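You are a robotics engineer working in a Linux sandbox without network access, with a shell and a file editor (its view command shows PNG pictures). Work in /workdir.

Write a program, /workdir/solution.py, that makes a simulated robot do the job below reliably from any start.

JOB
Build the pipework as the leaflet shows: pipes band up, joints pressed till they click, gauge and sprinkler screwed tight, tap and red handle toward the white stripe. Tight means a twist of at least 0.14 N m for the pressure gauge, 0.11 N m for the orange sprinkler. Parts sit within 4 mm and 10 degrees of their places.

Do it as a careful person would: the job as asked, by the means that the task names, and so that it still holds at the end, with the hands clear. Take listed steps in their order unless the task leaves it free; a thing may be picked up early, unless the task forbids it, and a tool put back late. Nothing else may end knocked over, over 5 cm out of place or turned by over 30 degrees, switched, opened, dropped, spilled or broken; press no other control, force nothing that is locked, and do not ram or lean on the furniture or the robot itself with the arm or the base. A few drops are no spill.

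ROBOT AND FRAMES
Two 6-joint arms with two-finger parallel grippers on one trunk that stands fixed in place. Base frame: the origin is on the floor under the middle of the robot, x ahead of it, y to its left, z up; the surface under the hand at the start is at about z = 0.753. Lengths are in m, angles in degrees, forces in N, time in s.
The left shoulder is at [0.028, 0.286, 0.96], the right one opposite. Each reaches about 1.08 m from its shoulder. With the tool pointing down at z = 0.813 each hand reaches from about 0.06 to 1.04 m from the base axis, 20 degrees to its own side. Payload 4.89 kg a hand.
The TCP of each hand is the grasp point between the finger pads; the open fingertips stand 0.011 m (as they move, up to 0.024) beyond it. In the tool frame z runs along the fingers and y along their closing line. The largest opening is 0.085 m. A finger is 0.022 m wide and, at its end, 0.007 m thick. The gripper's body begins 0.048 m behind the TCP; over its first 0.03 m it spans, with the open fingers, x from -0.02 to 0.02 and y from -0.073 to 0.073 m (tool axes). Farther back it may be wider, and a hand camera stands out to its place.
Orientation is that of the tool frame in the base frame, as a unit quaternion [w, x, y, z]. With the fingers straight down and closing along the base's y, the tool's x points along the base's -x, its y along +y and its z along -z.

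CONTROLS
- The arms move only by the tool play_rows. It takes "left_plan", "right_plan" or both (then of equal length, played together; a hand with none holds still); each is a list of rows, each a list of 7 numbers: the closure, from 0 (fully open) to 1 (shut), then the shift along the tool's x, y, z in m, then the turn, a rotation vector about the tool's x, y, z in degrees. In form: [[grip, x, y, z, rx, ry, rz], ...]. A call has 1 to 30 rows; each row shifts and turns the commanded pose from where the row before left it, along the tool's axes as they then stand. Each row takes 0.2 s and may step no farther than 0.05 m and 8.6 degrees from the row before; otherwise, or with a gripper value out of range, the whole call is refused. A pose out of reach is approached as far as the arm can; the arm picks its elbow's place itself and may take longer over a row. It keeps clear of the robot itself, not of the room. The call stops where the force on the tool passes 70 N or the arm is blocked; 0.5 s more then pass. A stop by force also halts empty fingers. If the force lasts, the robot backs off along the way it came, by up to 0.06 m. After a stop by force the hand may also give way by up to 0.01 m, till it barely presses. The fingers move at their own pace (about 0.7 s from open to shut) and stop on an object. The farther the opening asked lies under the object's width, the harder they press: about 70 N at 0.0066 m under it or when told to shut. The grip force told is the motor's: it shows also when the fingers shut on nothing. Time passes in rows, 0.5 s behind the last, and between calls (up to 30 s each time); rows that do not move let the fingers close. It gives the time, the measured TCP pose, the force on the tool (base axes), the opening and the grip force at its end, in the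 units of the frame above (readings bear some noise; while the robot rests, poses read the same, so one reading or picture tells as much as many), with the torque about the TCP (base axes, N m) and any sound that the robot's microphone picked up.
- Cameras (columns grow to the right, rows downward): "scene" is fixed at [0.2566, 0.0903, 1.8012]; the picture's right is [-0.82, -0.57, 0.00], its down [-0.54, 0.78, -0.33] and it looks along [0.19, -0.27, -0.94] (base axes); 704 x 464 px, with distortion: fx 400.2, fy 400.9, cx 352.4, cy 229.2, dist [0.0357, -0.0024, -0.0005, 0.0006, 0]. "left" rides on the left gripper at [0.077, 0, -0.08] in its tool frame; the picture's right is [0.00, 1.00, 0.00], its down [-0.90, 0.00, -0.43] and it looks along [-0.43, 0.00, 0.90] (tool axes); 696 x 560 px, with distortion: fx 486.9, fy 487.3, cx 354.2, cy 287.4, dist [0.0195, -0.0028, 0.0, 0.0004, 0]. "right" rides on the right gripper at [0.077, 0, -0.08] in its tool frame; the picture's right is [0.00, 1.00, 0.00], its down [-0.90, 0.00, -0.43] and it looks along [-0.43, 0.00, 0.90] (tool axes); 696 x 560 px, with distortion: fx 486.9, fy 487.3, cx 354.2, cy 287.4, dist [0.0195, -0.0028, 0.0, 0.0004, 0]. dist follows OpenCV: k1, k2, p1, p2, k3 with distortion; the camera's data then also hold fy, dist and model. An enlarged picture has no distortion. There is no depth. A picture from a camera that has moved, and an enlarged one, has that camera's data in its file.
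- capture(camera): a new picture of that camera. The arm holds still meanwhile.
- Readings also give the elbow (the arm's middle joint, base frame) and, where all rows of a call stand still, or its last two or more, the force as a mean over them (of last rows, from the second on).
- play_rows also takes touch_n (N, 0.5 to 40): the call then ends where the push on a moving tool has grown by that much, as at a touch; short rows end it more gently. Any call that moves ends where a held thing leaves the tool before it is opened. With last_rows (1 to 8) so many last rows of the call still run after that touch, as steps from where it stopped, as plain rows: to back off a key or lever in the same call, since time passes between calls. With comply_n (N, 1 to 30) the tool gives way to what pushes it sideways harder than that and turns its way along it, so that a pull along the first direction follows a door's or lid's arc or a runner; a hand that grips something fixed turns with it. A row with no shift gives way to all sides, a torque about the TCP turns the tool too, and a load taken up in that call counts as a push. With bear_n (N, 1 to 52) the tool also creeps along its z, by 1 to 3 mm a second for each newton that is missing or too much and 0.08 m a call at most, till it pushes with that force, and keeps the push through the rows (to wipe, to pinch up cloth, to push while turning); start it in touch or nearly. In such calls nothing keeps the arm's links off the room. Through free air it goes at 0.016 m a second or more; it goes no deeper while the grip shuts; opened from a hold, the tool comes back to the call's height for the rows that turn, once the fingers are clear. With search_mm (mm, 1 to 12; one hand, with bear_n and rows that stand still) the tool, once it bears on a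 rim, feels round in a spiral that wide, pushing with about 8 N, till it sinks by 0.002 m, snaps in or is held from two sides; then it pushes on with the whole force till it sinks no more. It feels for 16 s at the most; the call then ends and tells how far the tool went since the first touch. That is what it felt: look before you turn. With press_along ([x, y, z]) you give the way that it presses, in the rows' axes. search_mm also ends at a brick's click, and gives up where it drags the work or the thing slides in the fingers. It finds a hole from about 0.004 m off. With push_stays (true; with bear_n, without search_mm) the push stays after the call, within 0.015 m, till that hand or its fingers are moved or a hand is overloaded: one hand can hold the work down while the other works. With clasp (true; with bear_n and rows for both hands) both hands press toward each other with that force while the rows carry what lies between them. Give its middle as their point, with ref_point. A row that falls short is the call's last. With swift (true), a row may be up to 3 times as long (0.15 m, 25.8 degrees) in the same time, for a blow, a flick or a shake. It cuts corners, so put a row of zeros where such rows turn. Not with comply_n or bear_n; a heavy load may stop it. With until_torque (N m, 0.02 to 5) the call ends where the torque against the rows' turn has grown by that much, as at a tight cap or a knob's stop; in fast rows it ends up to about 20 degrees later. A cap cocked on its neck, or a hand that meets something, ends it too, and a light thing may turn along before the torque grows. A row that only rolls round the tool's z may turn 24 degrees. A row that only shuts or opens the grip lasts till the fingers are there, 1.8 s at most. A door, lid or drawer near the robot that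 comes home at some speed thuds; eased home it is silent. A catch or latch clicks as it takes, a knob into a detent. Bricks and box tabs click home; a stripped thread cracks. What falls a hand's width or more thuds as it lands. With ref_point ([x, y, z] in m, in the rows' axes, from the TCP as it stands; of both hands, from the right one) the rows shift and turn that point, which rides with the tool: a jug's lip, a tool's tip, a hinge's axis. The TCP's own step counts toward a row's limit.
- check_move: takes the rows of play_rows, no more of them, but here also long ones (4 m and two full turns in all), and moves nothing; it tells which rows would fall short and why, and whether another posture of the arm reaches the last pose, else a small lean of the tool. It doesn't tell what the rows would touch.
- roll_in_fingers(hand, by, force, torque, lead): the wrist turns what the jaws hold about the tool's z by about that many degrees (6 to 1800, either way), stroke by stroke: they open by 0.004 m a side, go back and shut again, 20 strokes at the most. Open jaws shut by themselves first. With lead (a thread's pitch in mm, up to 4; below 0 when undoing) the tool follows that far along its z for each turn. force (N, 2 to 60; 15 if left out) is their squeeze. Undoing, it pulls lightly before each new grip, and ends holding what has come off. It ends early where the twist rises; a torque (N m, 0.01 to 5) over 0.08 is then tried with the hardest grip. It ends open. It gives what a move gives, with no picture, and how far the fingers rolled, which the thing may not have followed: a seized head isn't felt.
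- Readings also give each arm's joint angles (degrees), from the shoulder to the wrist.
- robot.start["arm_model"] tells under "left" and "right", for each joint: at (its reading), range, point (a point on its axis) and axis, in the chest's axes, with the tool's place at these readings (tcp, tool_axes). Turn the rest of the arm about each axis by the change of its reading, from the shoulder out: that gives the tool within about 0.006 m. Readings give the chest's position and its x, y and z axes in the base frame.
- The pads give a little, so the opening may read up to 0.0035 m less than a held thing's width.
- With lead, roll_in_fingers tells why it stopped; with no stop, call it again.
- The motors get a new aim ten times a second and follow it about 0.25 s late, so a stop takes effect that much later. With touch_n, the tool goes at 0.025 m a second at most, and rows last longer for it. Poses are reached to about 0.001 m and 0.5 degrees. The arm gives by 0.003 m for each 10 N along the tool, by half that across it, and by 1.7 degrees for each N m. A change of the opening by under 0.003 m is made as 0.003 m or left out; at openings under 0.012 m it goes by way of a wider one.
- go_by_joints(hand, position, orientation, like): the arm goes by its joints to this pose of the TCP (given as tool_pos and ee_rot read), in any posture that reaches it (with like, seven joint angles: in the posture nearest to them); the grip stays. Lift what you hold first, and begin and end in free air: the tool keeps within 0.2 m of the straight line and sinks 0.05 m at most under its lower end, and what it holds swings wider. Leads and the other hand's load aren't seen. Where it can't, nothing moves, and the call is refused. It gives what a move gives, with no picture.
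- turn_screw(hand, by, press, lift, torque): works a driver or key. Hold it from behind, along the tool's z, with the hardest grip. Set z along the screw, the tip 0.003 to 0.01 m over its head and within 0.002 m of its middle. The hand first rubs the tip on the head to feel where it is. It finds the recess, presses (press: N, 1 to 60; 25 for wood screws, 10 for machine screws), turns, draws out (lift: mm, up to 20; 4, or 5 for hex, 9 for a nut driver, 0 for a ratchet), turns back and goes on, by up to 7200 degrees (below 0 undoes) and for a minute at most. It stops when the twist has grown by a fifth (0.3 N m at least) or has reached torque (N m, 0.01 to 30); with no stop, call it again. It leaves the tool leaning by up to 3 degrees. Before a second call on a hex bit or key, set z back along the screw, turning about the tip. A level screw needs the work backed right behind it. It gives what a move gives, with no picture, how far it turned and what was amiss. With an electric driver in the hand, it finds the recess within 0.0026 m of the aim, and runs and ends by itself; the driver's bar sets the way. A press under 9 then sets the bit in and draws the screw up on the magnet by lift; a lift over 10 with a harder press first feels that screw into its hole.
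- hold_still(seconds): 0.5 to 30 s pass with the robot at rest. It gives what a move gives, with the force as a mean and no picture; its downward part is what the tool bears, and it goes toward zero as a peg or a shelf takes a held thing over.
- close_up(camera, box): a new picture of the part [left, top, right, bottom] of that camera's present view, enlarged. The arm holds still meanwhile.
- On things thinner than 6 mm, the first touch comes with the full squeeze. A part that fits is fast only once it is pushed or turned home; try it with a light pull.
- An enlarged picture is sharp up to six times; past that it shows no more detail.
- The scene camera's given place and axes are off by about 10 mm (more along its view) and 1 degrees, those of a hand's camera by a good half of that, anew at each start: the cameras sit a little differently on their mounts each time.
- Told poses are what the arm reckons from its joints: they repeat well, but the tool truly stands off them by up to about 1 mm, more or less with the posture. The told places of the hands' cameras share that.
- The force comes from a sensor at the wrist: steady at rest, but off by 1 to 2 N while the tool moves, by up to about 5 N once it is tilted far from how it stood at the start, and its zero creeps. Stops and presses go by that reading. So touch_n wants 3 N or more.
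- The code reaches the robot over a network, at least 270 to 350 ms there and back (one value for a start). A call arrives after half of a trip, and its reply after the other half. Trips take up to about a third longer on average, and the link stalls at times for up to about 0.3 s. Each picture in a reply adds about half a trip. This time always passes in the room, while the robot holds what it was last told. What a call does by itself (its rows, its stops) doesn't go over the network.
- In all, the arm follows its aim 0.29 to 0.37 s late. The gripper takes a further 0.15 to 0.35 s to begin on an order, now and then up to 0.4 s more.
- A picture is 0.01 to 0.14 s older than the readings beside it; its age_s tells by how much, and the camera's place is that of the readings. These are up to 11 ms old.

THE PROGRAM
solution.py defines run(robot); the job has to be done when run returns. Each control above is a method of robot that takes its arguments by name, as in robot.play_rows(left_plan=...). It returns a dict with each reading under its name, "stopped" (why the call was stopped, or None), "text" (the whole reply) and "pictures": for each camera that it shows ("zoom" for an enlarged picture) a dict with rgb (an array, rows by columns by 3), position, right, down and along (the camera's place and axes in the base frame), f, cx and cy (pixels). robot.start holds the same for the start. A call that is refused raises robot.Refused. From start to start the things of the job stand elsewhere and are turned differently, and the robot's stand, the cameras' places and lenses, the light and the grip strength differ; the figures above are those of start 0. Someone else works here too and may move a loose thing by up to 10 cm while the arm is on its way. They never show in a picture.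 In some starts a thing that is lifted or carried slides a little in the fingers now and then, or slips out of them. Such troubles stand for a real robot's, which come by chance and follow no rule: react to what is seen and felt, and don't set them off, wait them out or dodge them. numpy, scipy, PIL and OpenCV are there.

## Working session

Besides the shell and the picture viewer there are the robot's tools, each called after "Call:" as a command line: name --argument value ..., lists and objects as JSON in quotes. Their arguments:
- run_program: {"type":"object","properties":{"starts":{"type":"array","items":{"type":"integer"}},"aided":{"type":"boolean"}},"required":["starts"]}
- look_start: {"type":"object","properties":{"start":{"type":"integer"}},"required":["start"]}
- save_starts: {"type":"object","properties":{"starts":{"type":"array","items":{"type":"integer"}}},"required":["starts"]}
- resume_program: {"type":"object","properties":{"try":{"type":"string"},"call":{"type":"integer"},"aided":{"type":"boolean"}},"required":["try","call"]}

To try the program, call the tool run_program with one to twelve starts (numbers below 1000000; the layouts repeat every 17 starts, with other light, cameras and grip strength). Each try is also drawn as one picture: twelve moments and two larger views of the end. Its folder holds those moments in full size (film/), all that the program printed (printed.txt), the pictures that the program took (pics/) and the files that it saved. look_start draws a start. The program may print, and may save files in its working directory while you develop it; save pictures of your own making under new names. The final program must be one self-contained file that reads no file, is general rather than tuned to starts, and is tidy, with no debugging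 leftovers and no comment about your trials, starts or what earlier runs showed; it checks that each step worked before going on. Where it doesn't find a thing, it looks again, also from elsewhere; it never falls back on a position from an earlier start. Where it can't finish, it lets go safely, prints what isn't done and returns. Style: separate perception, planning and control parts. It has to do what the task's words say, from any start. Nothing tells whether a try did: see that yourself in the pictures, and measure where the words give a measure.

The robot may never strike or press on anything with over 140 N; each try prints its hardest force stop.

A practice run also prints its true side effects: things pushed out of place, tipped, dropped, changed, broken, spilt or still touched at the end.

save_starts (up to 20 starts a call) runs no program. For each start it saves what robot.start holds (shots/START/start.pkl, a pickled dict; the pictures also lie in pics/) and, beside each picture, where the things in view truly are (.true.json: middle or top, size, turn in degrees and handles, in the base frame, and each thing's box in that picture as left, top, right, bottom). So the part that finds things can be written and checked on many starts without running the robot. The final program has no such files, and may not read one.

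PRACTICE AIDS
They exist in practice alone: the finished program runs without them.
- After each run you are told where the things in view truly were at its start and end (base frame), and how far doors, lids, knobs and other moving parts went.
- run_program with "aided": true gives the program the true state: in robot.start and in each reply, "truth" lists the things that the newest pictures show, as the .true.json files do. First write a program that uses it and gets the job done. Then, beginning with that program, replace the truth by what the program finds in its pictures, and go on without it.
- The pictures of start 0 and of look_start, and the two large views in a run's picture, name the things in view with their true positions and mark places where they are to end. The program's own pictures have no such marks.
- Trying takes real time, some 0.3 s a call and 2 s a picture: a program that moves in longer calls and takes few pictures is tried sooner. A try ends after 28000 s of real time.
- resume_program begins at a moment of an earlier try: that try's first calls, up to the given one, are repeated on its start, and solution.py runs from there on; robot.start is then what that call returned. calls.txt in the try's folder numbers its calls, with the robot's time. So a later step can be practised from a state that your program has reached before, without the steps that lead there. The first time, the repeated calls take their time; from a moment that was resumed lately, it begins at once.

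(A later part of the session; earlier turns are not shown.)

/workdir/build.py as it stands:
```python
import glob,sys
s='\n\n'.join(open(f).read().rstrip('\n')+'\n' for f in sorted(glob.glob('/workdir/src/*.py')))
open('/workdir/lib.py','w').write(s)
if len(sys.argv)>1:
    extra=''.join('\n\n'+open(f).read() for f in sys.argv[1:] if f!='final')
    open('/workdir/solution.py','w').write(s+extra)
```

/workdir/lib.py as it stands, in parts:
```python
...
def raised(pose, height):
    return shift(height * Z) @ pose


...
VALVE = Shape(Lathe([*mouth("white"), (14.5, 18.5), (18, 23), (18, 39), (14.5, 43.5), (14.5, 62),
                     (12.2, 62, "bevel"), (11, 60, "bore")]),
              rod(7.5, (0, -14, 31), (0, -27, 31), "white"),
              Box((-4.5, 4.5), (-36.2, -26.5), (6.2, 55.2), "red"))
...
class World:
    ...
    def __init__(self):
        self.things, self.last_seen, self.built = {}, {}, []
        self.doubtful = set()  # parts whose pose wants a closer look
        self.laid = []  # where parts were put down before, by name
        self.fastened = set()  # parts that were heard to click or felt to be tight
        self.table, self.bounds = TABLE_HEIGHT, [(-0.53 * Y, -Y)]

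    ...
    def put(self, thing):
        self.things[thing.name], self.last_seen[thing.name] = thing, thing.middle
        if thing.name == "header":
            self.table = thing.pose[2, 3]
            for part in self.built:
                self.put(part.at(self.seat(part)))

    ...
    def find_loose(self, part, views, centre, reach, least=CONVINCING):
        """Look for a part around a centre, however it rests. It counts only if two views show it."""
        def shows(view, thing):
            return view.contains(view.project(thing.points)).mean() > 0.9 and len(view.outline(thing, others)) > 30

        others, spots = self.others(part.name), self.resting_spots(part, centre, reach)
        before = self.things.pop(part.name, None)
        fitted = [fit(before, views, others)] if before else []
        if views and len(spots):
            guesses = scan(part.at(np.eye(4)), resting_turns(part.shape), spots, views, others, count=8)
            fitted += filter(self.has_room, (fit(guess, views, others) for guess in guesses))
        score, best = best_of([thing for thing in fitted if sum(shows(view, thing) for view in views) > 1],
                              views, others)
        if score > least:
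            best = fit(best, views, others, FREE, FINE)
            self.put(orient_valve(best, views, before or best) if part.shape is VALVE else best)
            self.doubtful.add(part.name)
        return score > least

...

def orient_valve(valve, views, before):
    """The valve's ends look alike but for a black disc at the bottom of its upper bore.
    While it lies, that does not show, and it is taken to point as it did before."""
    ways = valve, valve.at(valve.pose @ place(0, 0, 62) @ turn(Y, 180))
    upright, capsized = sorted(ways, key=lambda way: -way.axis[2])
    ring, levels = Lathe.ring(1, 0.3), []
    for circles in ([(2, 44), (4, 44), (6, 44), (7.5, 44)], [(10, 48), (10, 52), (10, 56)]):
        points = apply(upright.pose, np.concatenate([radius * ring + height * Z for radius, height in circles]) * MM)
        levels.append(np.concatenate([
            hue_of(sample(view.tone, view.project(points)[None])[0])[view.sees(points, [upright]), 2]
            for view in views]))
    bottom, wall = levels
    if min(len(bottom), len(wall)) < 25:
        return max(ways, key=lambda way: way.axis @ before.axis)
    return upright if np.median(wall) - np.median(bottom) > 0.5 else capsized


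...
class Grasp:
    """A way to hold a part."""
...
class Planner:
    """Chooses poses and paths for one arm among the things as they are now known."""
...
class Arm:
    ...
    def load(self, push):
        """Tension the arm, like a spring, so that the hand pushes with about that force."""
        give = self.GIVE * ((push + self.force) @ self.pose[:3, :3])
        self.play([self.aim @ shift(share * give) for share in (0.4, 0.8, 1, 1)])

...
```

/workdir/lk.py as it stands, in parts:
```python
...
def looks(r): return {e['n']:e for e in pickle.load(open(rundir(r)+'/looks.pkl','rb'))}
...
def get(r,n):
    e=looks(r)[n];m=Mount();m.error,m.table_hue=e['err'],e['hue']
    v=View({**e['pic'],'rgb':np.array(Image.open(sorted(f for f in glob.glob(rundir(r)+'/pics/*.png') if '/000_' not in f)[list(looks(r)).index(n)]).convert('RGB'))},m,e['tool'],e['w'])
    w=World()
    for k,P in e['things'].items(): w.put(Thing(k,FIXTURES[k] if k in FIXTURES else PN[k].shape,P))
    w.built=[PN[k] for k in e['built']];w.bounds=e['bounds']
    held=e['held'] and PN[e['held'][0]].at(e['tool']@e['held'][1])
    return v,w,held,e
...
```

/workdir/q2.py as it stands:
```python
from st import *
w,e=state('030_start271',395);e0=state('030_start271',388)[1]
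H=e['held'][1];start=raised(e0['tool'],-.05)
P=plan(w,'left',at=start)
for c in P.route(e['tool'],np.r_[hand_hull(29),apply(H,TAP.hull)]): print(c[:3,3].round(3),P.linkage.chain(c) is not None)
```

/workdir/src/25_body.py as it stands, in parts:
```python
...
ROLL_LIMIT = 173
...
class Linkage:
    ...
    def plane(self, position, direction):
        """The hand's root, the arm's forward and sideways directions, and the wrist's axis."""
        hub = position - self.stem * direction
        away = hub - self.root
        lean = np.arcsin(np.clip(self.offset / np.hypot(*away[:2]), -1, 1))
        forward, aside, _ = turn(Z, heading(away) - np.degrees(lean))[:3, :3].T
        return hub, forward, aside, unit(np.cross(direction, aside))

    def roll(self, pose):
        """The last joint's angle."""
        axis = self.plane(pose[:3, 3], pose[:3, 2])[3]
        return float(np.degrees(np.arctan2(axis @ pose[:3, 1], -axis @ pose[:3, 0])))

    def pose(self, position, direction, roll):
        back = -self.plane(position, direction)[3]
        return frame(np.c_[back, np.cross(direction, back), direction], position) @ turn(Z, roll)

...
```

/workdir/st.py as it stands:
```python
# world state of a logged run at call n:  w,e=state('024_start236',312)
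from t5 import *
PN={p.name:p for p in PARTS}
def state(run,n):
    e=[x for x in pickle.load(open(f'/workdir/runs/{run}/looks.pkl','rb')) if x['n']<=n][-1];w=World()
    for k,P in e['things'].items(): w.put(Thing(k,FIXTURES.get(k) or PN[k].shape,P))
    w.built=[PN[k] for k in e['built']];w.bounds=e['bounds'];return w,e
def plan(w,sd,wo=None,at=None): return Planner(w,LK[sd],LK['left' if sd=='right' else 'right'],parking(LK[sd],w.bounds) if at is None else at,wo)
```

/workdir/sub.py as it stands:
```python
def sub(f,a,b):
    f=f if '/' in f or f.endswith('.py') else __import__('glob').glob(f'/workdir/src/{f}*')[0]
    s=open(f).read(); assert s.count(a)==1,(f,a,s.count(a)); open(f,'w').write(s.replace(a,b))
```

```bash
cd /workdir && export OMP_NUM_THREADS=1 && python3 - <<'E'
from sub import sub
sub('25','''    def chain(self, pose):''','''    def is_too_far(self, pose):
        hub, _, aside, axis = self.plane(pose[:3, 3], pose[:3, 2])
        return np.linalg.norm(hub - self.outward * axis - self.offset * aside - self.root) > self.longest

    def chain(self, pose):''')
sub('25','''        if (out < 0.16 or span > self.upper + self.fore - 0.012
                or abs(pose[:3, 2] @ aside) > 0.88 or abs(self.roll(pose)) > ROLL_LIMIT):''','''        if out < 0.16 or span > self.longest or abs(pose[:3, 2] @ aside) > 0.88 or abs(self.roll(pose)) > ROLL_LIMIT:''')
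sub('50','''if self.linkage.chain(option) is not None), pose)''','''if not self.linkage.is_too_far(option)), pose)''')
sub('50','''if self.linkage.chain(raised(pose, rise)) is None else''','''if self.linkage.is_too_far(raised(pose, rise)) else''')
E
sed -n '/^class Linkage/,/def pose/p' src/25_body.py | grep -v '^$'
```

```text
class Linkage:
    """Where an arm's joints lie for a tool pose, with the elbow up and the wrist outward."""
    def __init__(self, model, chest):
        _, shoulder, _, elbow, wrist, knuckle, _ = np.array(model["point"]) + chest
        across = np.array(model["axis"][1])
        self.root = np.array(model["point"][0]) + chest
        self.upper = np.linalg.norm(elbow - self.root)
        self.fore = np.linalg.norm(wrist - elbow)
        self.offset = (knuckle - wrist) @ across
        to_tool = np.array(model["tcp"]) + chest - knuckle
        self.outward = abs(to_tool @ model["axis"][5])
        self.stem = abs(to_tool @ model["axis"][6])
        self.misses = []  # tool poses that the arm did not get to
    def plane(self, position, direction):
        """The hand's root, the arm's forward and sideways directions, and the wrist's axis."""
        hub = position - self.stem * direction
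        away = hub - self.root
        lean = np.arcsin(np.clip(self.offset / np.hypot(*away[:2]), -1, 1))
        forward, aside, _ = turn(Z, heading(away) - np.degrees(lean))[:3, :3].T
        return hub, forward, aside, unit(np.cross(direction, aside))
    def roll(self, pose):
        """The last joint's angle."""
        axis = self.plane(pose[:3, 3], pose[:3, 2])[3]
        return float(np.degrees(np.arctan2(axis @ pose[:3, 1], -axis @ pose[:3, 0])))
    def pose(self, position, direction, roll):
```

```bash
cd /workdir && export OMP_NUM_THREADS=1 && python3 - <<'E'
from sub import sub
sub('25','''        self.offset = (knuckle''','''        self.longest = self.upper + self.fore - 0.012
        self.offset = (knuckle''')
sub('25','''        _, shoulder, _, elbow, wrist, knuckle, _ = np.array(model["point"]) + chest
        across = np.array(model["axis"][1])
        self.root = np.array(model["point"][0]) + chest
''','''        self.root, _, _, elbow, wrist, knuckle, _ = np.array(model["point"]) + chest
        across = np.array(model["axis"][1])
''')
E
python3 build.py dev.py; python3 smoke.py | tail -2; python3 q2.py
```

```text
[ 0.695 -0.239  0.921] True
[ 0.685 -0.228  0.994] True
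[ 0.668 -0.21   1.067] True
[0.724 0.18  1.067] True
[0.724 0.18  1.014] Truelimit reached, no crash
```

Call:
run_program --starts '[271,237,227,273,290,307,322,339,309,326]' --aided true

```text
start 271: the program ran to its end; ended at 1010 s after 402 calls; force stops 0; side effects: none; picture: runs/031_start271/film.png
truly, at the start (base frame, m): pipe header middle [0.646, 0.101, 0.78], turned -138.0 degrees; red-banded pipe middle [0.506, 0.333, 0.8], turned -94.0 degrees; white stop valve middle [0.721, -0.161, 0.793], turned -86.0 degrees; yellow-banded pipe middle [0.515, 0.473, 0.79], turned -94.0 degrees; elbow tap middle [0.702, -0.298, 0.813], turned -86.0 degrees; blue-banded pipe middle [0.606, 0.326, 0.795], turned -94.0 degrees; threaded socket middle [0.522, -0.206, 0.764], turned 10.0 degrees; pressure gauge middle [0.651, -0.166, 0.78], turned -86.0 degrees; green-banded pipe middle [0.615, 0.466, 0.815], turned -94.0 degrees; white reducer middle [0.484, -0.309, 0.763], turned 170.0 degrees; thin riser pipe middle [0.611, 0.396, 0.797], turned -94.0 degrees; orange sprinkler middle [0.662, -0.227, 0.778], turned 150.0 degrees; black-banded pipe middle [0.511, 0.403, 0.807], turned -94.0 degrees; pipe end cap middle [0.576, -0.172, 0.773], turned -86.0 degrees; pipe board middle [0.561, 0.4, 0.762], turned -94.0 degrees; fittings board middle [0.661, -0.236, 0.773], turned -86.0 degrees
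truly, at the end (base frame, m): pipe header middle [0.646, 0.1, 0.78], turned -138.0 degrees; red-banded pipe middle [0.729, 0.175, 0.834], turned -108.0 degrees; white stop valve middle [0.722, 0.183, 0.887], turned -138.0 degrees; elbow tap middle [0.696, 0.212, 0.976], turned -138.0 degrees; blue-banded pipe middle [0.673, 0.125, 0.829], turned -108.0 degrees; threaded socket middle [0.673, 0.125, 0.865], turned 99.0 degrees; pressure gauge middle [0.673, 0.125, 0.891], turned -72.0 degrees; green-banded pipe middle [0.618, 0.074, 0.849], turned -137.0 degrees; white reducer middle [0.618, 0.074, 0.908], turned -94.0 degrees; orange sprinkler middle [0.618, 0.074, 0.994], turned -72.0 degrees; black-banded pipe middle [0.562, 0.024, 0.841], turned -138.0 degrees; pipe end cap middle [0.562, 0.024, 0.884], turned -63.0 degrees
The pipework is built.

start 237: the program ran to its end; ended at 1040 s after 404 calls; force stops 0; side effects: none; picture: runs/031_start237/film.png
truly, at the start (base frame, m): pipe header middle [0.646, 0.101, 0.78], turned -138.0 degrees; red-banded pipe middle [0.506, 0.333, 0.8], turned -94.0 degrees; white stop valve middle [0.721, -0.161, 0.793], turned -86.0 degrees; yellow-banded pipe middle [0.515, 0.473, 0.79], turned -94.0 degrees; elbow tap middle [0.702, -0.298, 0.813], turned -86.0 degrees; blue-banded pipe middle [0.606, 0.326, 0.795], turned -94.0 degrees; threaded socket middle [0.522, -0.206, 0.764], turned 10.0 degrees; pressure gauge middle [0.651, -0.166, 0.78], turned -86.0 degrees; green-banded pipe middle [0.615, 0.466, 0.815], turned -94.0 degrees; white reducer middle [0.503, -0.325, 0.763], turned 176.0 degrees; thin riser pipe middle [0.611, 0.396, 0.797], turned -94.0 degrees; orange sprinkler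 middle [0.662, -0.227, 0.778], turned 150.0 degrees; black-banded pipe middle [0.511, 0.403, 0.807], turned -94.0 degrees; pipe end cap middle [0.576, -0.172, 0.773], turned -86.0 degrees; pipe board middle [0.561, 0.4, 0.762], turned -94.0 degrees; fittings board middle [0.661, -0.236, 0.773], turned -86.0 degrees
truly, at the end (base frame, m): pipe header middle [0.646, 0.101, 0.78], turned -138.0 degrees; red-banded pipe middle [0.729, 0.177, 0.834], turned -108.0 degrees; white stop valve middle [0.722, 0.184, 0.887], turned -138.0 degrees; yellow-banded pipe middle [0.728, 0.177, 0.93], turned -124.0 degrees; elbow tap middle [0.695, 0.213, 0.976], turned -137.0 degrees; blue-banded pipe middle [0.674, 0.126, 0.829], turned -108.0 degrees; threaded socket middle [0.674, 0.126, 0.865], turned 82.0 degrees; pressure gauge middle [0.674, 0.126, 0.891], turned -57.0 degrees; green-banded pipe middle [0.618, 0.075, 0.849], turned -138.0 degrees; white reducer middle [0.618, 0.075, 0.908], turned -130.0 degrees; thin riser pipe middle [0.618, 0.075, 0.949], turned -122.0 degrees; orange sprinkler middle [0.618, 0.075, 0.994], turned -70.0 degrees; black-banded pipe middle [0.563, 0.025, 0.841], turned -138.0 degrees; pipe end cap middle [0.563, 0.025, 0.884], turned -63.0 degrees
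The pipework is built.

start 227: the program ran to its end; ended at 936 s after 347 calls; force stops 0; side effects: none; picture: runs/031_start227/film.png
truly, at the start (base frame, m): pipe header middle [0.699, -0.097, 0.786], turned -33.0 degrees; red-banded pipe middle [0.609, 0.164, 0.805], turned -83.0 degrees; white stop valve middle [0.767, -0.317, 0.798], turned -87.0 degrees; yellow-banded pipe middle [0.593, 0.303, 0.795], turned -83.0 degrees; elbow tap middle [0.744, -0.454, 0.819], turned -87.0 degrees; blue-banded pipe middle [0.708, 0.176, 0.8], turned -83.0 degrees; threaded socket middle [0.78, -0.387, 0.784], turned -87.0 degrees; pressure gauge middle [0.697, -0.321, 0.786], turned -87.0 degrees; green-banded pipe middle [0.693, 0.315, 0.82], turned -83.0 degrees; white reducer middle [0.645, -0.496, 0.779], turned 127.0 degrees; thin riser pipe middle [0.7, 0.245, 0.803], turned -83.0 degrees; orange sprinkler middle [0.569, -0.433, 0.772], turned -171.0 degrees; black-banded pipe middle [0.601, 0.234, 0.813], turned -83.0 degrees; pipe end cap middle [0.622, -0.324, 0.778], turned -87.0 degrees; pipe board middle [0.651, 0.24, 0.768], turned -83.0 degrees; fittings board middle [0.705, -0.39, 0.779], turned -87.0 degrees
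truly, at the end (base frame, m): pipe header middle [0.699, -0.097, 0.786], turned -33.0 degrees; white stop valve middle [0.599, -0.044, 0.893], turned -33.0 degrees; elbow tap middle [0.578, -0.076, 0.982], turned -33.0 degrees; pressure gauge middle [0.667, -0.077, 0.897], turned -58.0 degrees; green-banded pipe middle [0.73, -0.118, 0.855], turned -108.0 degrees; white reducer middle [0.73, -0.118, 0.914], turned 57.0 degrees; thin riser pipe middle [0.73, -0.118, 0.955], turned -110.0 degrees; orange sprinkler middle [0.73, -0.118, 1.0], turned -138.0 degrees; black-banded pipe middle [0.793, -0.159, 0.847], turned -93.0 degrees; pipe end cap middle [0.793, -0.159, 0.89], turned -78.0 degrees
The pipework is built.

start 273: the program ran to its end; ended at 1041 s after 410 calls; force stops 0; side effects: none; picture: runs/031_start273/film.png
truly, at the start (base frame, m): pipe header middle [0.665, 0.102, 0.778], turned -87.0 degrees; red-banded pipe middle [0.491, 0.332, 0.798], turned -91.0 degrees; white stop valve middle [0.792, -0.094, 0.791], turned -75.0 degrees; yellow-banded pipe middle [0.493, 0.472, 0.788], turned -91.0 degrees; elbow tap middle [0.798, -0.232, 0.811], turned -75.0 degrees; blue-banded pipe middle [0.591, 0.33, 0.793], turned -91.0 degrees; threaded socket middle [0.763, -0.185, 0.773], turned 180.0 degrees; pressure gauge middle [0.724, -0.112, 0.778], turned -75.0 degrees; green-banded pipe middle [0.593, 0.47, 0.813], turned -91.0 degrees; white reducer middle [0.716, -0.277, 0.771], turned 25.0 degrees; thin riser pipe middle [0.592, 0.4, 0.795], turned -91.0 degrees; orange sprinkler middle [0.607, -0.282, 0.762], turned -78.0 degrees; black-banded pipe middle [0.492, 0.402, 0.805], turned -91.0 degrees; pipe end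 cap middle [0.652, -0.132, 0.771], turned -75.0 degrees; pipe board middle [0.542, 0.401, 0.76], turned -91.0 degrees; fittings board middle [0.747, -0.179, 0.772], turned -75.0 degrees
truly, at the end (base frame, m): pipe header middle [0.664, 0.101, 0.778], turned -87.0 degrees; red-banded pipe middle [0.659, 0.214, 0.832], turned -102.0 degrees; white stop valve middle [0.649, 0.213, 0.885], turned -87.0 degrees; yellow-banded pipe middle [0.659, 0.214, 0.928], turned -118.0 degrees; elbow tap middle [0.611, 0.211, 0.974], turned -87.0 degrees; blue-banded pipe middle [0.663, 0.139, 0.827], turned -103.0 degrees; threaded socket middle [0.663, 0.139, 0.863], turned 53.0 degrees; pressure gauge middle [0.663, 0.139, 0.89], turned -52.0 degrees; green-banded pipe middle [0.666, 0.064, 0.847], turned -132.0 degrees; white reducer middle [0.666, 0.064, 0.906], turned 63.0 degrees; thin riser pipe middle [0.666, 0.064, 0.947], turned -117.0 degrees; orange sprinkler middle [0.666, 0.064, 0.992], turned 49.0 degrees; black-banded pipe middle [0.67, -0.011, 0.839], turned -117.0 degrees; pipe end cap middle [0.67, -0.011, 0.882], turned -72.0 degrees
The pipework is built.

start 290: the program ran to its end; ended at 1159 s after 448 calls; force stops 0; side effects: none; picture: runs/031_start290/film.png
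truly, at the start (base frame, m): pipe header middle [0.665, 0.102, 0.778], turned -87.0 degrees; red-banded pipe middle [0.491, 0.332, 0.798], turned -91.0 degrees; white stop valve middle [0.792, -0.094, 0.791], turned -75.0 degrees; yellow-banded pipe middle [0.493, 0.472, 0.788], turned -91.0 degrees; elbow tap middle [0.798, -0.232, 0.811], turned -75.0 degrees; blue-banded pipe middle [0.591, 0.33, 0.793], turned -91.0 degrees; threaded socket middle [0.763, -0.185, 0.773], turned 180.0 degrees; pressure gauge middle [0.724, -0.112, 0.778], turned -75.0 degrees; green-banded pipe middle [0.593, 0.47, 0.813], turned -91.0 degrees; white reducer middle [0.716, -0.277, 0.771], turned 25.0 degrees; thin riser pipe middle [0.592, 0.4, 0.795], turned -91.0 degrees; orange sprinkler middle [0.614, -0.283, 0.761], turned -76.0 degrees; black-banded pipe middle [0.492, 0.402, 0.805], turned -91.0 degrees; pipe end cap middle [0.652, -0.131, 0.771], turned -75.0 degrees; pipe board middle [0.542, 0.401, 0.76], turned -91.0 degrees; fittings board middle [0.747, -0.179, 0.772], turned -75.0 degrees
truly, at the end (base frame, m): pipe header middle [0.661, 0.102, 0.778], turned -89.0 degrees; red-banded pipe middle [0.658, 0.215, 0.832], turned -104.0 degrees; white stop valve middle [0.649, 0.214, 0.885], turned -89.0 degrees; yellow-banded pipe middle [0.658, 0.215, 0.928], turned -119.0 degrees; elbow tap middle [0.61, 0.214, 0.974], turned -89.0 degrees; blue-banded pipe middle [0.66, 0.14, 0.827], turned -108.0 degrees; threaded socket middle [0.66, 0.14, 0.863], turned 46.0 degrees; pressure gauge middle [0.66, 0.14, 0.89], turned -49.0 degrees; green-banded pipe middle [0.662, 0.065, 0.847], turned -133.0 degrees; white reducer middle [0.662, 0.065, 0.906], turned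 28.0 degrees; thin riser pipe middle [0.662, 0.065, 0.947], turned -118.0 degrees; orange sprinkler middle [0.662, 0.065, 0.992], turned 8.0 degrees; black-banded pipe middle [0.664, -0.01, 0.839], turned -133.0 degrees; pipe end cap middle [0.664, -0.01, 0.882], turned -74.0 degrees
Trying afresh: the sprinkler slipped out of the fingers.
Trying afresh: the sprinkler is not where it was.
The pipework is built.

start 307: the program ran to its end; ended at 1089 s after 409 calls; force stops 0; side effects: none; picture: runs/031_start307/film.png
truly, at the start (base frame, m): pipe header middle [0.665, 0.102, 0.778], turned -87.0 degrees; red-banded pipe middle [0.491, 0.332, 0.798], turned -91.0 degrees; white stop valve middle [0.792, -0.094, 0.791], turned -75.0 degrees; yellow-banded pipe middle [0.493, 0.472, 0.788], turned -91.0 degrees; elbow tap middle [0.798, -0.232, 0.811], turned -75.0 degrees; blue-banded pipe middle [0.591, 0.33, 0.793], turned -91.0 degrees; threaded socket middle [0.763, -0.185, 0.773], turned 180.0 degrees; pressure gauge middle [0.724, -0.112, 0.778], turned -75.0 degrees; green-banded pipe middle [0.593, 0.47, 0.813], turned -91.0 degrees; white reducer middle [0.716, -0.277, 0.771], turned 25.0 degrees; thin riser pipe middle [0.592, 0.4, 0.795], turned -91.0 degrees; orange sprinkler middle [0.6, -0.284, 0.761], turned -76.0 degrees; black-banded pipe middle [0.492, 0.402, 0.805], turned -91.0 degrees; pipe end cap middle [0.652, -0.132, 0.771], turned -75.0 degrees; pipe board middle [0.542, 0.401, 0.76], turned -91.0 degrees; fittings board middle [0.747, -0.179, 0.772], turned -75.0 degrees
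truly, at the end (base frame, m): pipe header middle [0.663, 0.104, 0.778], turned -86.0 degrees; red-banded pipe middle [0.656, 0.216, 0.832], turned -101.0 degrees; white stop valve middle [0.646, 0.215, 0.885], turned -86.0 degrees; yellow-banded pipe middle [0.656, 0.216, 0.928], turned -117.0 degrees; elbow tap middle [0.607, 0.212, 0.974], turned -86.0 degrees; blue-banded pipe middle [0.661, 0.141, 0.827], turned -102.0 degrees; threaded socket middle [0.661, 0.141, 0.863], turned 50.0 degrees; pressure gauge middle [0.661, 0.141, 0.89], turned 87.0 degrees; green-banded pipe middle [0.666, 0.066, 0.847], turned -131.0 degrees; white reducer middle [0.666, 0.066, 0.906], turned 173.0 degrees; thin riser pipe middle [0.666, 0.066, 0.947], turned -116.0 degrees; orange sprinkler middle [0.666, 0.066, 0.992], turned 46.0 degrees; black-banded pipe middle [0.67, -0.009, 0.839], turned -131.0 degrees; pipe end cap middle [0.67, -0.009, 0.882], turned -72.0 degrees
The pipework is built.

start 322: the simulator could not run this start; take another

start 339: the program ran to its end; ended at 1658 s after 651 calls; force stops 0; side effects: none; picture: runs/031_start339/film.png
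truly, at the start (base frame, m): pipe header middle [0.646, 0.101, 0.78], turned -138.0 degrees; red-banded pipe middle [0.506, 0.333, 0.8], turned -94.0 degrees; white stop valve middle [0.721, -0.161, 0.793], turned -86.0 degrees; yellow-banded pipe middle [0.515, 0.473, 0.79], turned -94.0 degrees; elbow tap middle [0.702, -0.298, 0.813], turned -86.0 degrees; blue-banded pipe middle [0.606, 0.326, 0.795], turned -94.0 degrees; threaded socket middle [0.522, -0.206, 0.764], turned 10.0 degrees; pressure gauge middle [0.651, -0.166, 0.78], turned -86.0 degrees; green-banded pipe middle [0.615, 0.466, 0.815], turned -94.0 degrees; white reducer middle [0.508, -0.307, 0.762], turned 171.0 degrees; thin riser pipe middle [0.611, 0.396, 0.797], turned -94.0 degrees; orange sprinkler middle [0.662, -0.227, 0.778], turned 150.0 degrees; black-banded pipe middle [0.511, 0.403, 0.807], turned -94.0 degrees; pipe end cap middle [0.576, -0.172, 0.773], turned -86.0 degrees; fittings board middle [0.661, -0.236, 0.773], turned -86.0 degrees; pipe board middle [0.561, 0.4, 0.762], turned -94.0 degrees
truly, at the end (base frame, m): pipe header middle [0.647, 0.101, 0.78], turned -138.0 degrees; red-banded pipe middle [0.731, 0.176, 0.834], turned -108.0 degrees; white stop valve middle [0.724, 0.183, 0.887], turned -138.0 degrees; yellow-banded pipe middle [0.73, 0.176, 0.93], turned -132.0 degrees; elbow tap middle [0.695, 0.211, 0.976], turned -135.0 degrees; blue-banded pipe middle [0.675, 0.126, 0.829], turned -109.0 degrees; threaded socket middle [0.675, 0.126, 0.865], turned 99.0 degrees; pressure gauge middle [0.675, 0.126, 0.891], turned -58.0 degrees; green-banded pipe middle [0.619, 0.076, 0.849], turned -138.0 degrees; white reducer middle [0.619, 0.076, 0.908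], turned -154.0 degrees; thin riser pipe middle [0.619, 0.076, 0.949], turned -123.0 degrees; orange sprinkler middle [0.619, 0.076, 0.994], turned 176.0 degrees; black-banded pipe middle [0.563, 0.026, 0.841], turned -138.0 degrees; pipe end cap middle [0.563, 0.026, 0.884], turned -66.0 degrees
Trying afresh: the valve slipped out of the fingers.
Trying afresh: the left hand fell short.
The pipework is built.

start 309: the program ran to its end; ended at 1041 s after 385 calls; force stops 0; side effects: none; picture: runs/031_start309/film.png
truly, at the start (base frame, m): pipe header middle [0.521, -0.052, 0.773], turned 119.0 degrees; red-banded pipe middle [0.494, 0.168, 0.793], turned -90.0 degrees; white stop valve middle [0.605, -0.295, 0.786], turned -95.0 degrees; yellow-banded pipe middle [0.494, 0.308, 0.783], turned -90.0 degrees; elbow tap middle [0.565, -0.427, 0.807], turned -95.0 degrees; blue-banded pipe middle [0.594, 0.168, 0.788], turned -90.0 degrees; threaded socket middle [0.599, -0.362, 0.768], turned 9.0 degrees; pressure gauge middle [0.535, -0.289, 0.773], turned -95.0 degrees; green-banded pipe middle [0.594, 0.308, 0.808], turned -90.0 degrees; white reducer middle [0.387, -0.328, 0.756], turned -30.0 degrees; thin riser pipe middle [0.594, 0.238, 0.79], turned -90.0 degrees; orange sprinkler middle [0.444, -0.421, 0.771], turned 5.0 degrees; black-banded pipe middle [0.494, 0.238, 0.8], turned -90.0 degrees; pipe end cap middle [0.46, -0.283, 0.766], turned -95.0 degrees; fittings board middle [0.534, -0.359, 0.767], turned -95.0 degrees; pipe board middle [0.544, 0.238, 0.755], turned -90.0 degrees
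truly, at the end (base frame, m): pipe header middle [0.521, -0.052, 0.773], turned 119.0 degrees; red-banded pipe middle [0.576, -0.15, 0.827], turned -106.0 degrees; white stop valve middle [0.585, -0.145, 0.88], turned 119.0 degrees; yellow-banded pipe middle [0.577, -0.15, 0.923], turned -136.0 degrees; elbow tap middle [0.619, -0.126, 0.969], turned 119.0 degrees; blue-banded pipe middle [0.54, -0.085, 0.822], turned -120.0 degrees; threaded socket middle [0.54, -0.085, 0.858], turned 74.0 degrees; pressure gauge middle [0.54, -0.085, 0.885], turned -70.0 degrees; green-banded pipe middle [0.503, -0.019, 0.842], turned -121.0 degrees; white reducer middle [0.503, -0.019, 0.901], turned 75.0 degrees; thin riser pipe middle [0.503, -0.019, 0.943], turned -121.0 degrees; orange sprinkler middle [0.503, -0.019, 0.987], turned 55.0 degrees; black-banded pipe middle [0.466, 0.046, 0.834], turned -90.0 degrees; pipe end cap middle [0.466, 0.046, 0.877], turned -60.0 degrees
The pipework is built.

start 326: the simulator could not run this start; take another
```

```bash
cd /workdir; grep -h "in hand tap" runs/031*/log.txt | sed 's/mid\[[^]]*\] //; s/ \[[0-9][^]]*\] / /' | cut -c1-110; grep "pick\|set_down\|SETBACK\|drag\|OUT OF" runs/031_start339/log.txt | sed -n '5,36p' | cut -c1-90
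```

```text
337   914   in hand tap 0.67 foot[-0.2 -0.2 -1.8] rot[0.0 -0.9 -0.2] t1 err[-0.5 1.3 -0.5] T1
376   975   in hand tap 0.72 foot[0.1 0.5 -0.6] rot[-0.2 -0.2 -0.2] t3 err[-0.5 1.6 -1.5] T4
392  1015   in hand tap 0.64 foot[0.2 -0.7 0.7] rot[0.2 0.3 0.6] t0 err[-0.7 -0.1 -1.3] T0
379   954   in hand tap 0.67 foot[0.0 0.0 -1.3] rot[0.1 -0.2 -0.1] t3 err[-0.5 -0.3 -2.2] T4
394   992   in hand tap 0.64 foot[0.2 -0.4 -0.7] rot[-0.4 0.4 0.9] t1 err[-0.1 0.4 -1.7] T0
397  1012   in hand tap 0.64 foot[-0.3 0.1 -1.4] rot[-0.3 -1.0 -0.5] t1 err[0.1 -0.7 -0.8] T1
438  1135   in hand tap 0.59 foot[-0.1 -0.2 -1.1] rot[-0.1 -0.2 0.6] t0 err[0.3 -0.3 -2.3] T0
398  1062   in hand tap 0.55 foot[0.5 -1.1 0.7] rot[0.5 0.8 0.6] t1 err[0.6 -1.0 -2.6] T0
377  1022   in hand tap 0.76 foot[-0.3 0.8 -1.0] rot[-0.1 -0.6 -0.4] t1 err[-0.2 -0.5 0.9] T0
614  1576   in hand tap 0.71 foot[0.1 -0.1 -0.3] rot[0.3 -0.1 0.1] t3 err[0.7 -0.2 -1.4] T4
628  1613   in hand tap 0.65 foot[-0.1 -1.0 -0.4] rot[0.0 -0.3 0.7] t0 err[-0.6 -1.5 -0.9] T0
107   249 pick valve right merit 0.7 slant 14 w 29.0 open 43
117   272 recover SETBACK the valve slipped out of the fingers
125   293 pick cap right merit 7.0 slant 0 w 28.9 open 43
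163   373 pick valve right merit 6.6 slant 90 w 45.5 open 59
169   387 set_down valve [775.5 -76.5 765.7] t90
182   412 pick valve right merit 4.1 slant 61 w 53.5 open 67
188   426 set_down valve [677.5 -29.1 747.7] t0
201   458 pick valve right merit 6.8 slant 145 w 54.2 open 68
207   477 set_down valve [469.0 96.2 765.7] t90
225   530 pick valve left merit 3.6 slant 60 w 53.5 open 67
231   548 set_down valve [499.3 146.7 747.7] t0
244   577 pick valve left merit 7.0 slant 150 w 54.3 open 68
250   593 set_down valve [507.4 148.1 765.7] t90
263   624 pick valve left merit 3.5 slant 60 w 53.3 open 67
269   642 set_down valve [484.2 213.0 747.7] t0
270   647    . l 26  [473.8 209.9 812.3] j6 140 w54.0 F [3 0 2] T [0.14 0.36 -0.11]   OUT 
271   648    . l 2  [473.8 209.9 812.3] j6 140 w54.0 F [3 0 2] T [0.14 0.36 -0.11]   OUT O
271   648 recover SETBACK the left hand fell short
278   664 set_down valve [467.5 232.5 747.7] t0
291   695 pick valve left merit 6.9 slant 150 w 54.3 open 68
297   712 set_down valve [530.3 197.1 765.7] t90
311   747 pick valve left merit 3.7 slant 60 w 53.4 open 67
317   765 set_down valve [533.7 200.4 747.7] t0
331   799 pick valve left merit 7.0 slant 150 w 54.3 open 68
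337   816 set_down valve [529.4 142.3 765.7] t90
351   853 pick valve left merit 3.1 slant 49 w 53.4 open 67
357   869 set_down valve [576.9 164.7 747.7] t0
370   897 pick valve left merit 6.9 slant 0 w 28.9 open 43
399   962 pick socket right merit 2.2 slant 90 w 30.3 open 44
405   974 set_down socket [595.8 -164.3 774.5] t90
418  1001 pick socket right merit 6.7 slant 60 w 30.2 open 44
424  1014 set_down socket [589.7 -221.1 759.3] t0
```

```bash
cd /workdir && awk '$1>=182 && $1<=372' runs/031_start339/log.txt | grep "valve" | grep -v "in hand\|examine" | sed 's/ \[[0-9][^]]*\] / /' | cut -c1-75 | head -44
```

```text
182   412   confirm valve True 0.54 t90 err[-0.2 -0.8 -0.3] T90
182   412   find_loose valve True 0.54 t91 err[-0.1 -0.8 -0.4] T90
182   412 pick valve right merit 4.1 slant 61 w 53.5 open 67
184   417   confirm valve True 0.64 t90 err[0.3 -0.9 -0.3] T90
188   426 set_down valve t0
201   458   confirm valve True 0.51 t0 err[-0.7 -0.3 -0.3] T180
201   458   find_loose valve True 0.51 t180 err[-0.7 -0.3 -0.3] T180
201   458 pick valve right merit 6.8 slant 145 w 54.2 open 68
203   467   confirm valve True 0.57 t180 err[-0.7 -0.5 -0.3] T180
207   477 set_down valve t90
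225   530   confirm valve False 0.15 t90 err[4.1 -6.5 2.7] T90
225   530   find_in_holders valve False 0.00 
225   530   find_loose valve True 0.49 t90 err[0.5 -0.4 -1.8] T90
225   530   find_loose valve True 0.49 t90 err[0.5 -0.4 -1.8] T90
225   530 pick valve left merit 3.6 slant 60 w 53.5 open 67
227   540   confirm valve True 0.52 t90 err[1.2 -0.8 -1.7] T90
231   548 set_down valve t0
244   577   confirm valve True 0.46 t0 err[0.5 -0.5 -1.8] T180
244   577   find_loose valve True 0.46 t180 err[0.5 -0.6 -1.7] T180
244   577 pick valve left merit 7.0 slant 150 w 54.3 open 68
246   584   confirm valve True 0.51 t179 err[0.4 -0.9 -1.6] T180
250   593 set_down valve t90
263   624   confirm valve False 0.16 t90 err[7.5 -3.6 2.8] T90
263   624   find_in_holders valve False 0.00 
263   624   find_loose valve True 0.47 t90 err[1.0 -1.2 -1.4] T90
263   624   find_loose valve True 0.47 t90 err[1.0 -1.2 -1.4] T90
263   624 pick valve left merit 3.5 slant 60 w 53.3 open 67
265   633   confirm valve True 0.43 t90 err[1.4 -0.6 -1.3] T90
269   642 set_down valve t0
278   664 set_down valve t0
291   695   confirm valve True 0.50 t0 err[0.0 -0.4 -1.2] T180
291   695   find_loose valve True 0.50 t180 err[0.0 -0.4 -1.2] T180
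291   695 pick valve left merit 6.9 slant 150 w 54.3 open 68
293   703   confirm valve True 0.53 t180 err[0.2 -0.2 -1.2] T180
297   712 set_down valve t90
311   747   confirm valve False 0.14 t90 err[7.2 -4.4 2.8] T90
311   747   find_in_holders valve False 0.00 
311   747   find_loose valve True 0.47 t90 err[1.5 -1.1 -1.4] T90
311   747   find_loose valve True 0.47 t90 err[1.5 -1.1 -1.4] T90
311   747 pick valve left merit 3.7 slant 60 w 53.4 open 67
313   756   confirm valve True 0.45 t90 err[2.0 -0.4 -1.3] T90
317   765 set_down valve t0
331   799   confirm valve True 0.44 t0 err[-0.3 -1.0 -1.5] T180
331   799   find_loose valve True 0.44 t179 err[-0.2 -1.0 -1.5] T180
```

```bash
cd /workdir && export OMP_NUM_THREADS=1 && python3 - <<'E'
from sub import sub
sub('40','''        self.things, self.last_seen, self.built = {}, {}, []
''','''        self.things, self.last_seen, self.last_axis, self.built = {}, {}, {}, []
''')
sub('40','''        self.things[thing.name], self.last_seen[thing.name] = thing, thing.middle
''','''        self.things[thing.name] = thing
        self.last_seen[thing.name], self.last_axis[thing.name] = thing.middle, thing.axis
''')
sub('40','''            self.put(orient_valve(best, views, before or best) if part.shape is VALVE else best)''','''            self.put(orient_valve(best, views, self.last_axis.get(part.name, Z)) if part.shape is VALVE else best)''')
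sub('40','''def orient_valve(valve, views, before):''','''def orient_valve(valve, views, last_axis):''')
sub('40','''way.axis @ before.axis)''','''way.axis @ last_axis)''')
E
awk '$1>=627' runs/031_start339/log.txt | cut -c1-125 | head -24;  python3 - <<'E'
import pickle
L=pickle.load(open('runs/031_start339/looks.pkl','rb'))
print([(e['n'],e['T']['elbow tap']['yaw']) for e in L[-4:] if 'elbow tap' in e['T']])
E
```

```text
627  1613    . l 26  [725.9 180.5 1012.3] j6 -42 w28.8 F [1 0 -0] T [-0.03 0.07 0.01]    
628  1613   in hand tap 0.65 mid[0.1 -0.6 -0.2] foot[-0.1 -1.0 -0.4] rot[0.0 -0.3 0.7] [697.4 212.5 1013.1] t0 err[-0.6 -1.5 
628  1613   confirm header True 0.50 [647.6 99.2 780.7] t0 err[0.6 -1.8 0.7] T0
628  1613   sight_base [0.0 0.0 0.0 0.0 0.0 0.0]
629  1616    . l 3  [727.4 179.0 994.7] j6 -41 w28.8 F [1 0 -0] T [-0.01 0.07 0.01]    
630  1618    . l 8 {'touch_n': 10} [727.4 178.8 975.7] j6 -41 w28.8 F [-1 0 8] T [-0.02 0.10 0.01]    
631  1620    . l 4  [727.5 178.6 975.6] j6 -41 w28.8 F [-3 2 19] T [0.01 0.15 0.01]    
632  1622    . l 4  [727.6 178.6 975.6] j6 -41 w28.8 F [-4 2 27] T [0.03 0.18 0.02]    
633  1624    . l 4  [727.8 178.7 975.4] j6 -41 w28.8 F [-5 3 34] T [-0.01 0.16 0.00]    
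634  1625    . l 4  [727.7 178.2 973.6] j6 -41 w28.8 F [-3 2 38] T [-0.11 0.02 0.02]    
635  1627    . l 4  [728.0 178.1 969.6] j6 -41 w28.8 F [-3 2 38] T [-0.11 0.06 0.01]    
636  1629    . l 4  [726.8 179.5 969.8] j6 -41 w28.8 F [2 -2 10] T [-0.17 -0.11 0.02]    
637  1631    . l 4  [726.5 179.3 970.0] j6 -41 w28.8 F [2 -1 4] T [-0.10 -0.07 0.02]    
638  1633    . l 2  [726.5 179.2 970.0] j6 -41 w43.6 F [-0 0 1] T [0.00 0.07 0.01]    
639  1636    . l 9  [725.5 180.2 1046.2] j6 -41 w43.6 F [0 0 0] T [-0.01 0.07 -0.01]    
639  1636 push_home tap left
640  1637    . l 3  [730.7 174.4 1037.3] j6 -39 w0.0 F [-1 1 0] T [-0.15 -0.02 0.02]    
641  1639    . l 6 {'touch_n': 10} [731.3 174.0 1014.7] j6 -39 w0.0 F [1 -2 8] T [-0.03 -0.05 0.03]    
642  1641    . l 4  [732.0 173.7 1014.4] j6 -39 w0.0 F [1 -1 20] T [0.00 0.03 0.03]    
643  1643    . l 4  [732.0 173.4 1014.3] j6 -39 w0.0 F [0 -1 27] T [0.00 0.06 0.03]    
644  1645    . l 4  [732.8 173.8 1014.2] j6 -39 w0.0 F [-0 -2 37] T [0.02 0.11 0.03]    
645  1646    . l 4  [733.1 173.2 1013.2] j6 -39 w0.0 F [-0 -1 42] T [0.03 0.12 0.02]  snap  
646  1648    . l 4  [732.8 173.2 1013.4] j6 -39 w0.0 F [2 -1 11] T [0.00 -0.06 0.05]    
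647  1650    . l 4  [731.9 173.3 1013.4] j6 -39 w0.0 F [1 -2 3] T [0.02 -0.06 0.03]    
[(614, -80.0), (622, -80.0), (628, -139.0), (650, -135.0)]
```

```bash
cd /workdir && export OMP_NUM_THREADS=1 && python3 build.py final && awk 'length>120' solution.py | wc -l && python3 smoke.py | tail -1; cp solution.py final_032.py
```

```text
0
limit reached, no crash
```

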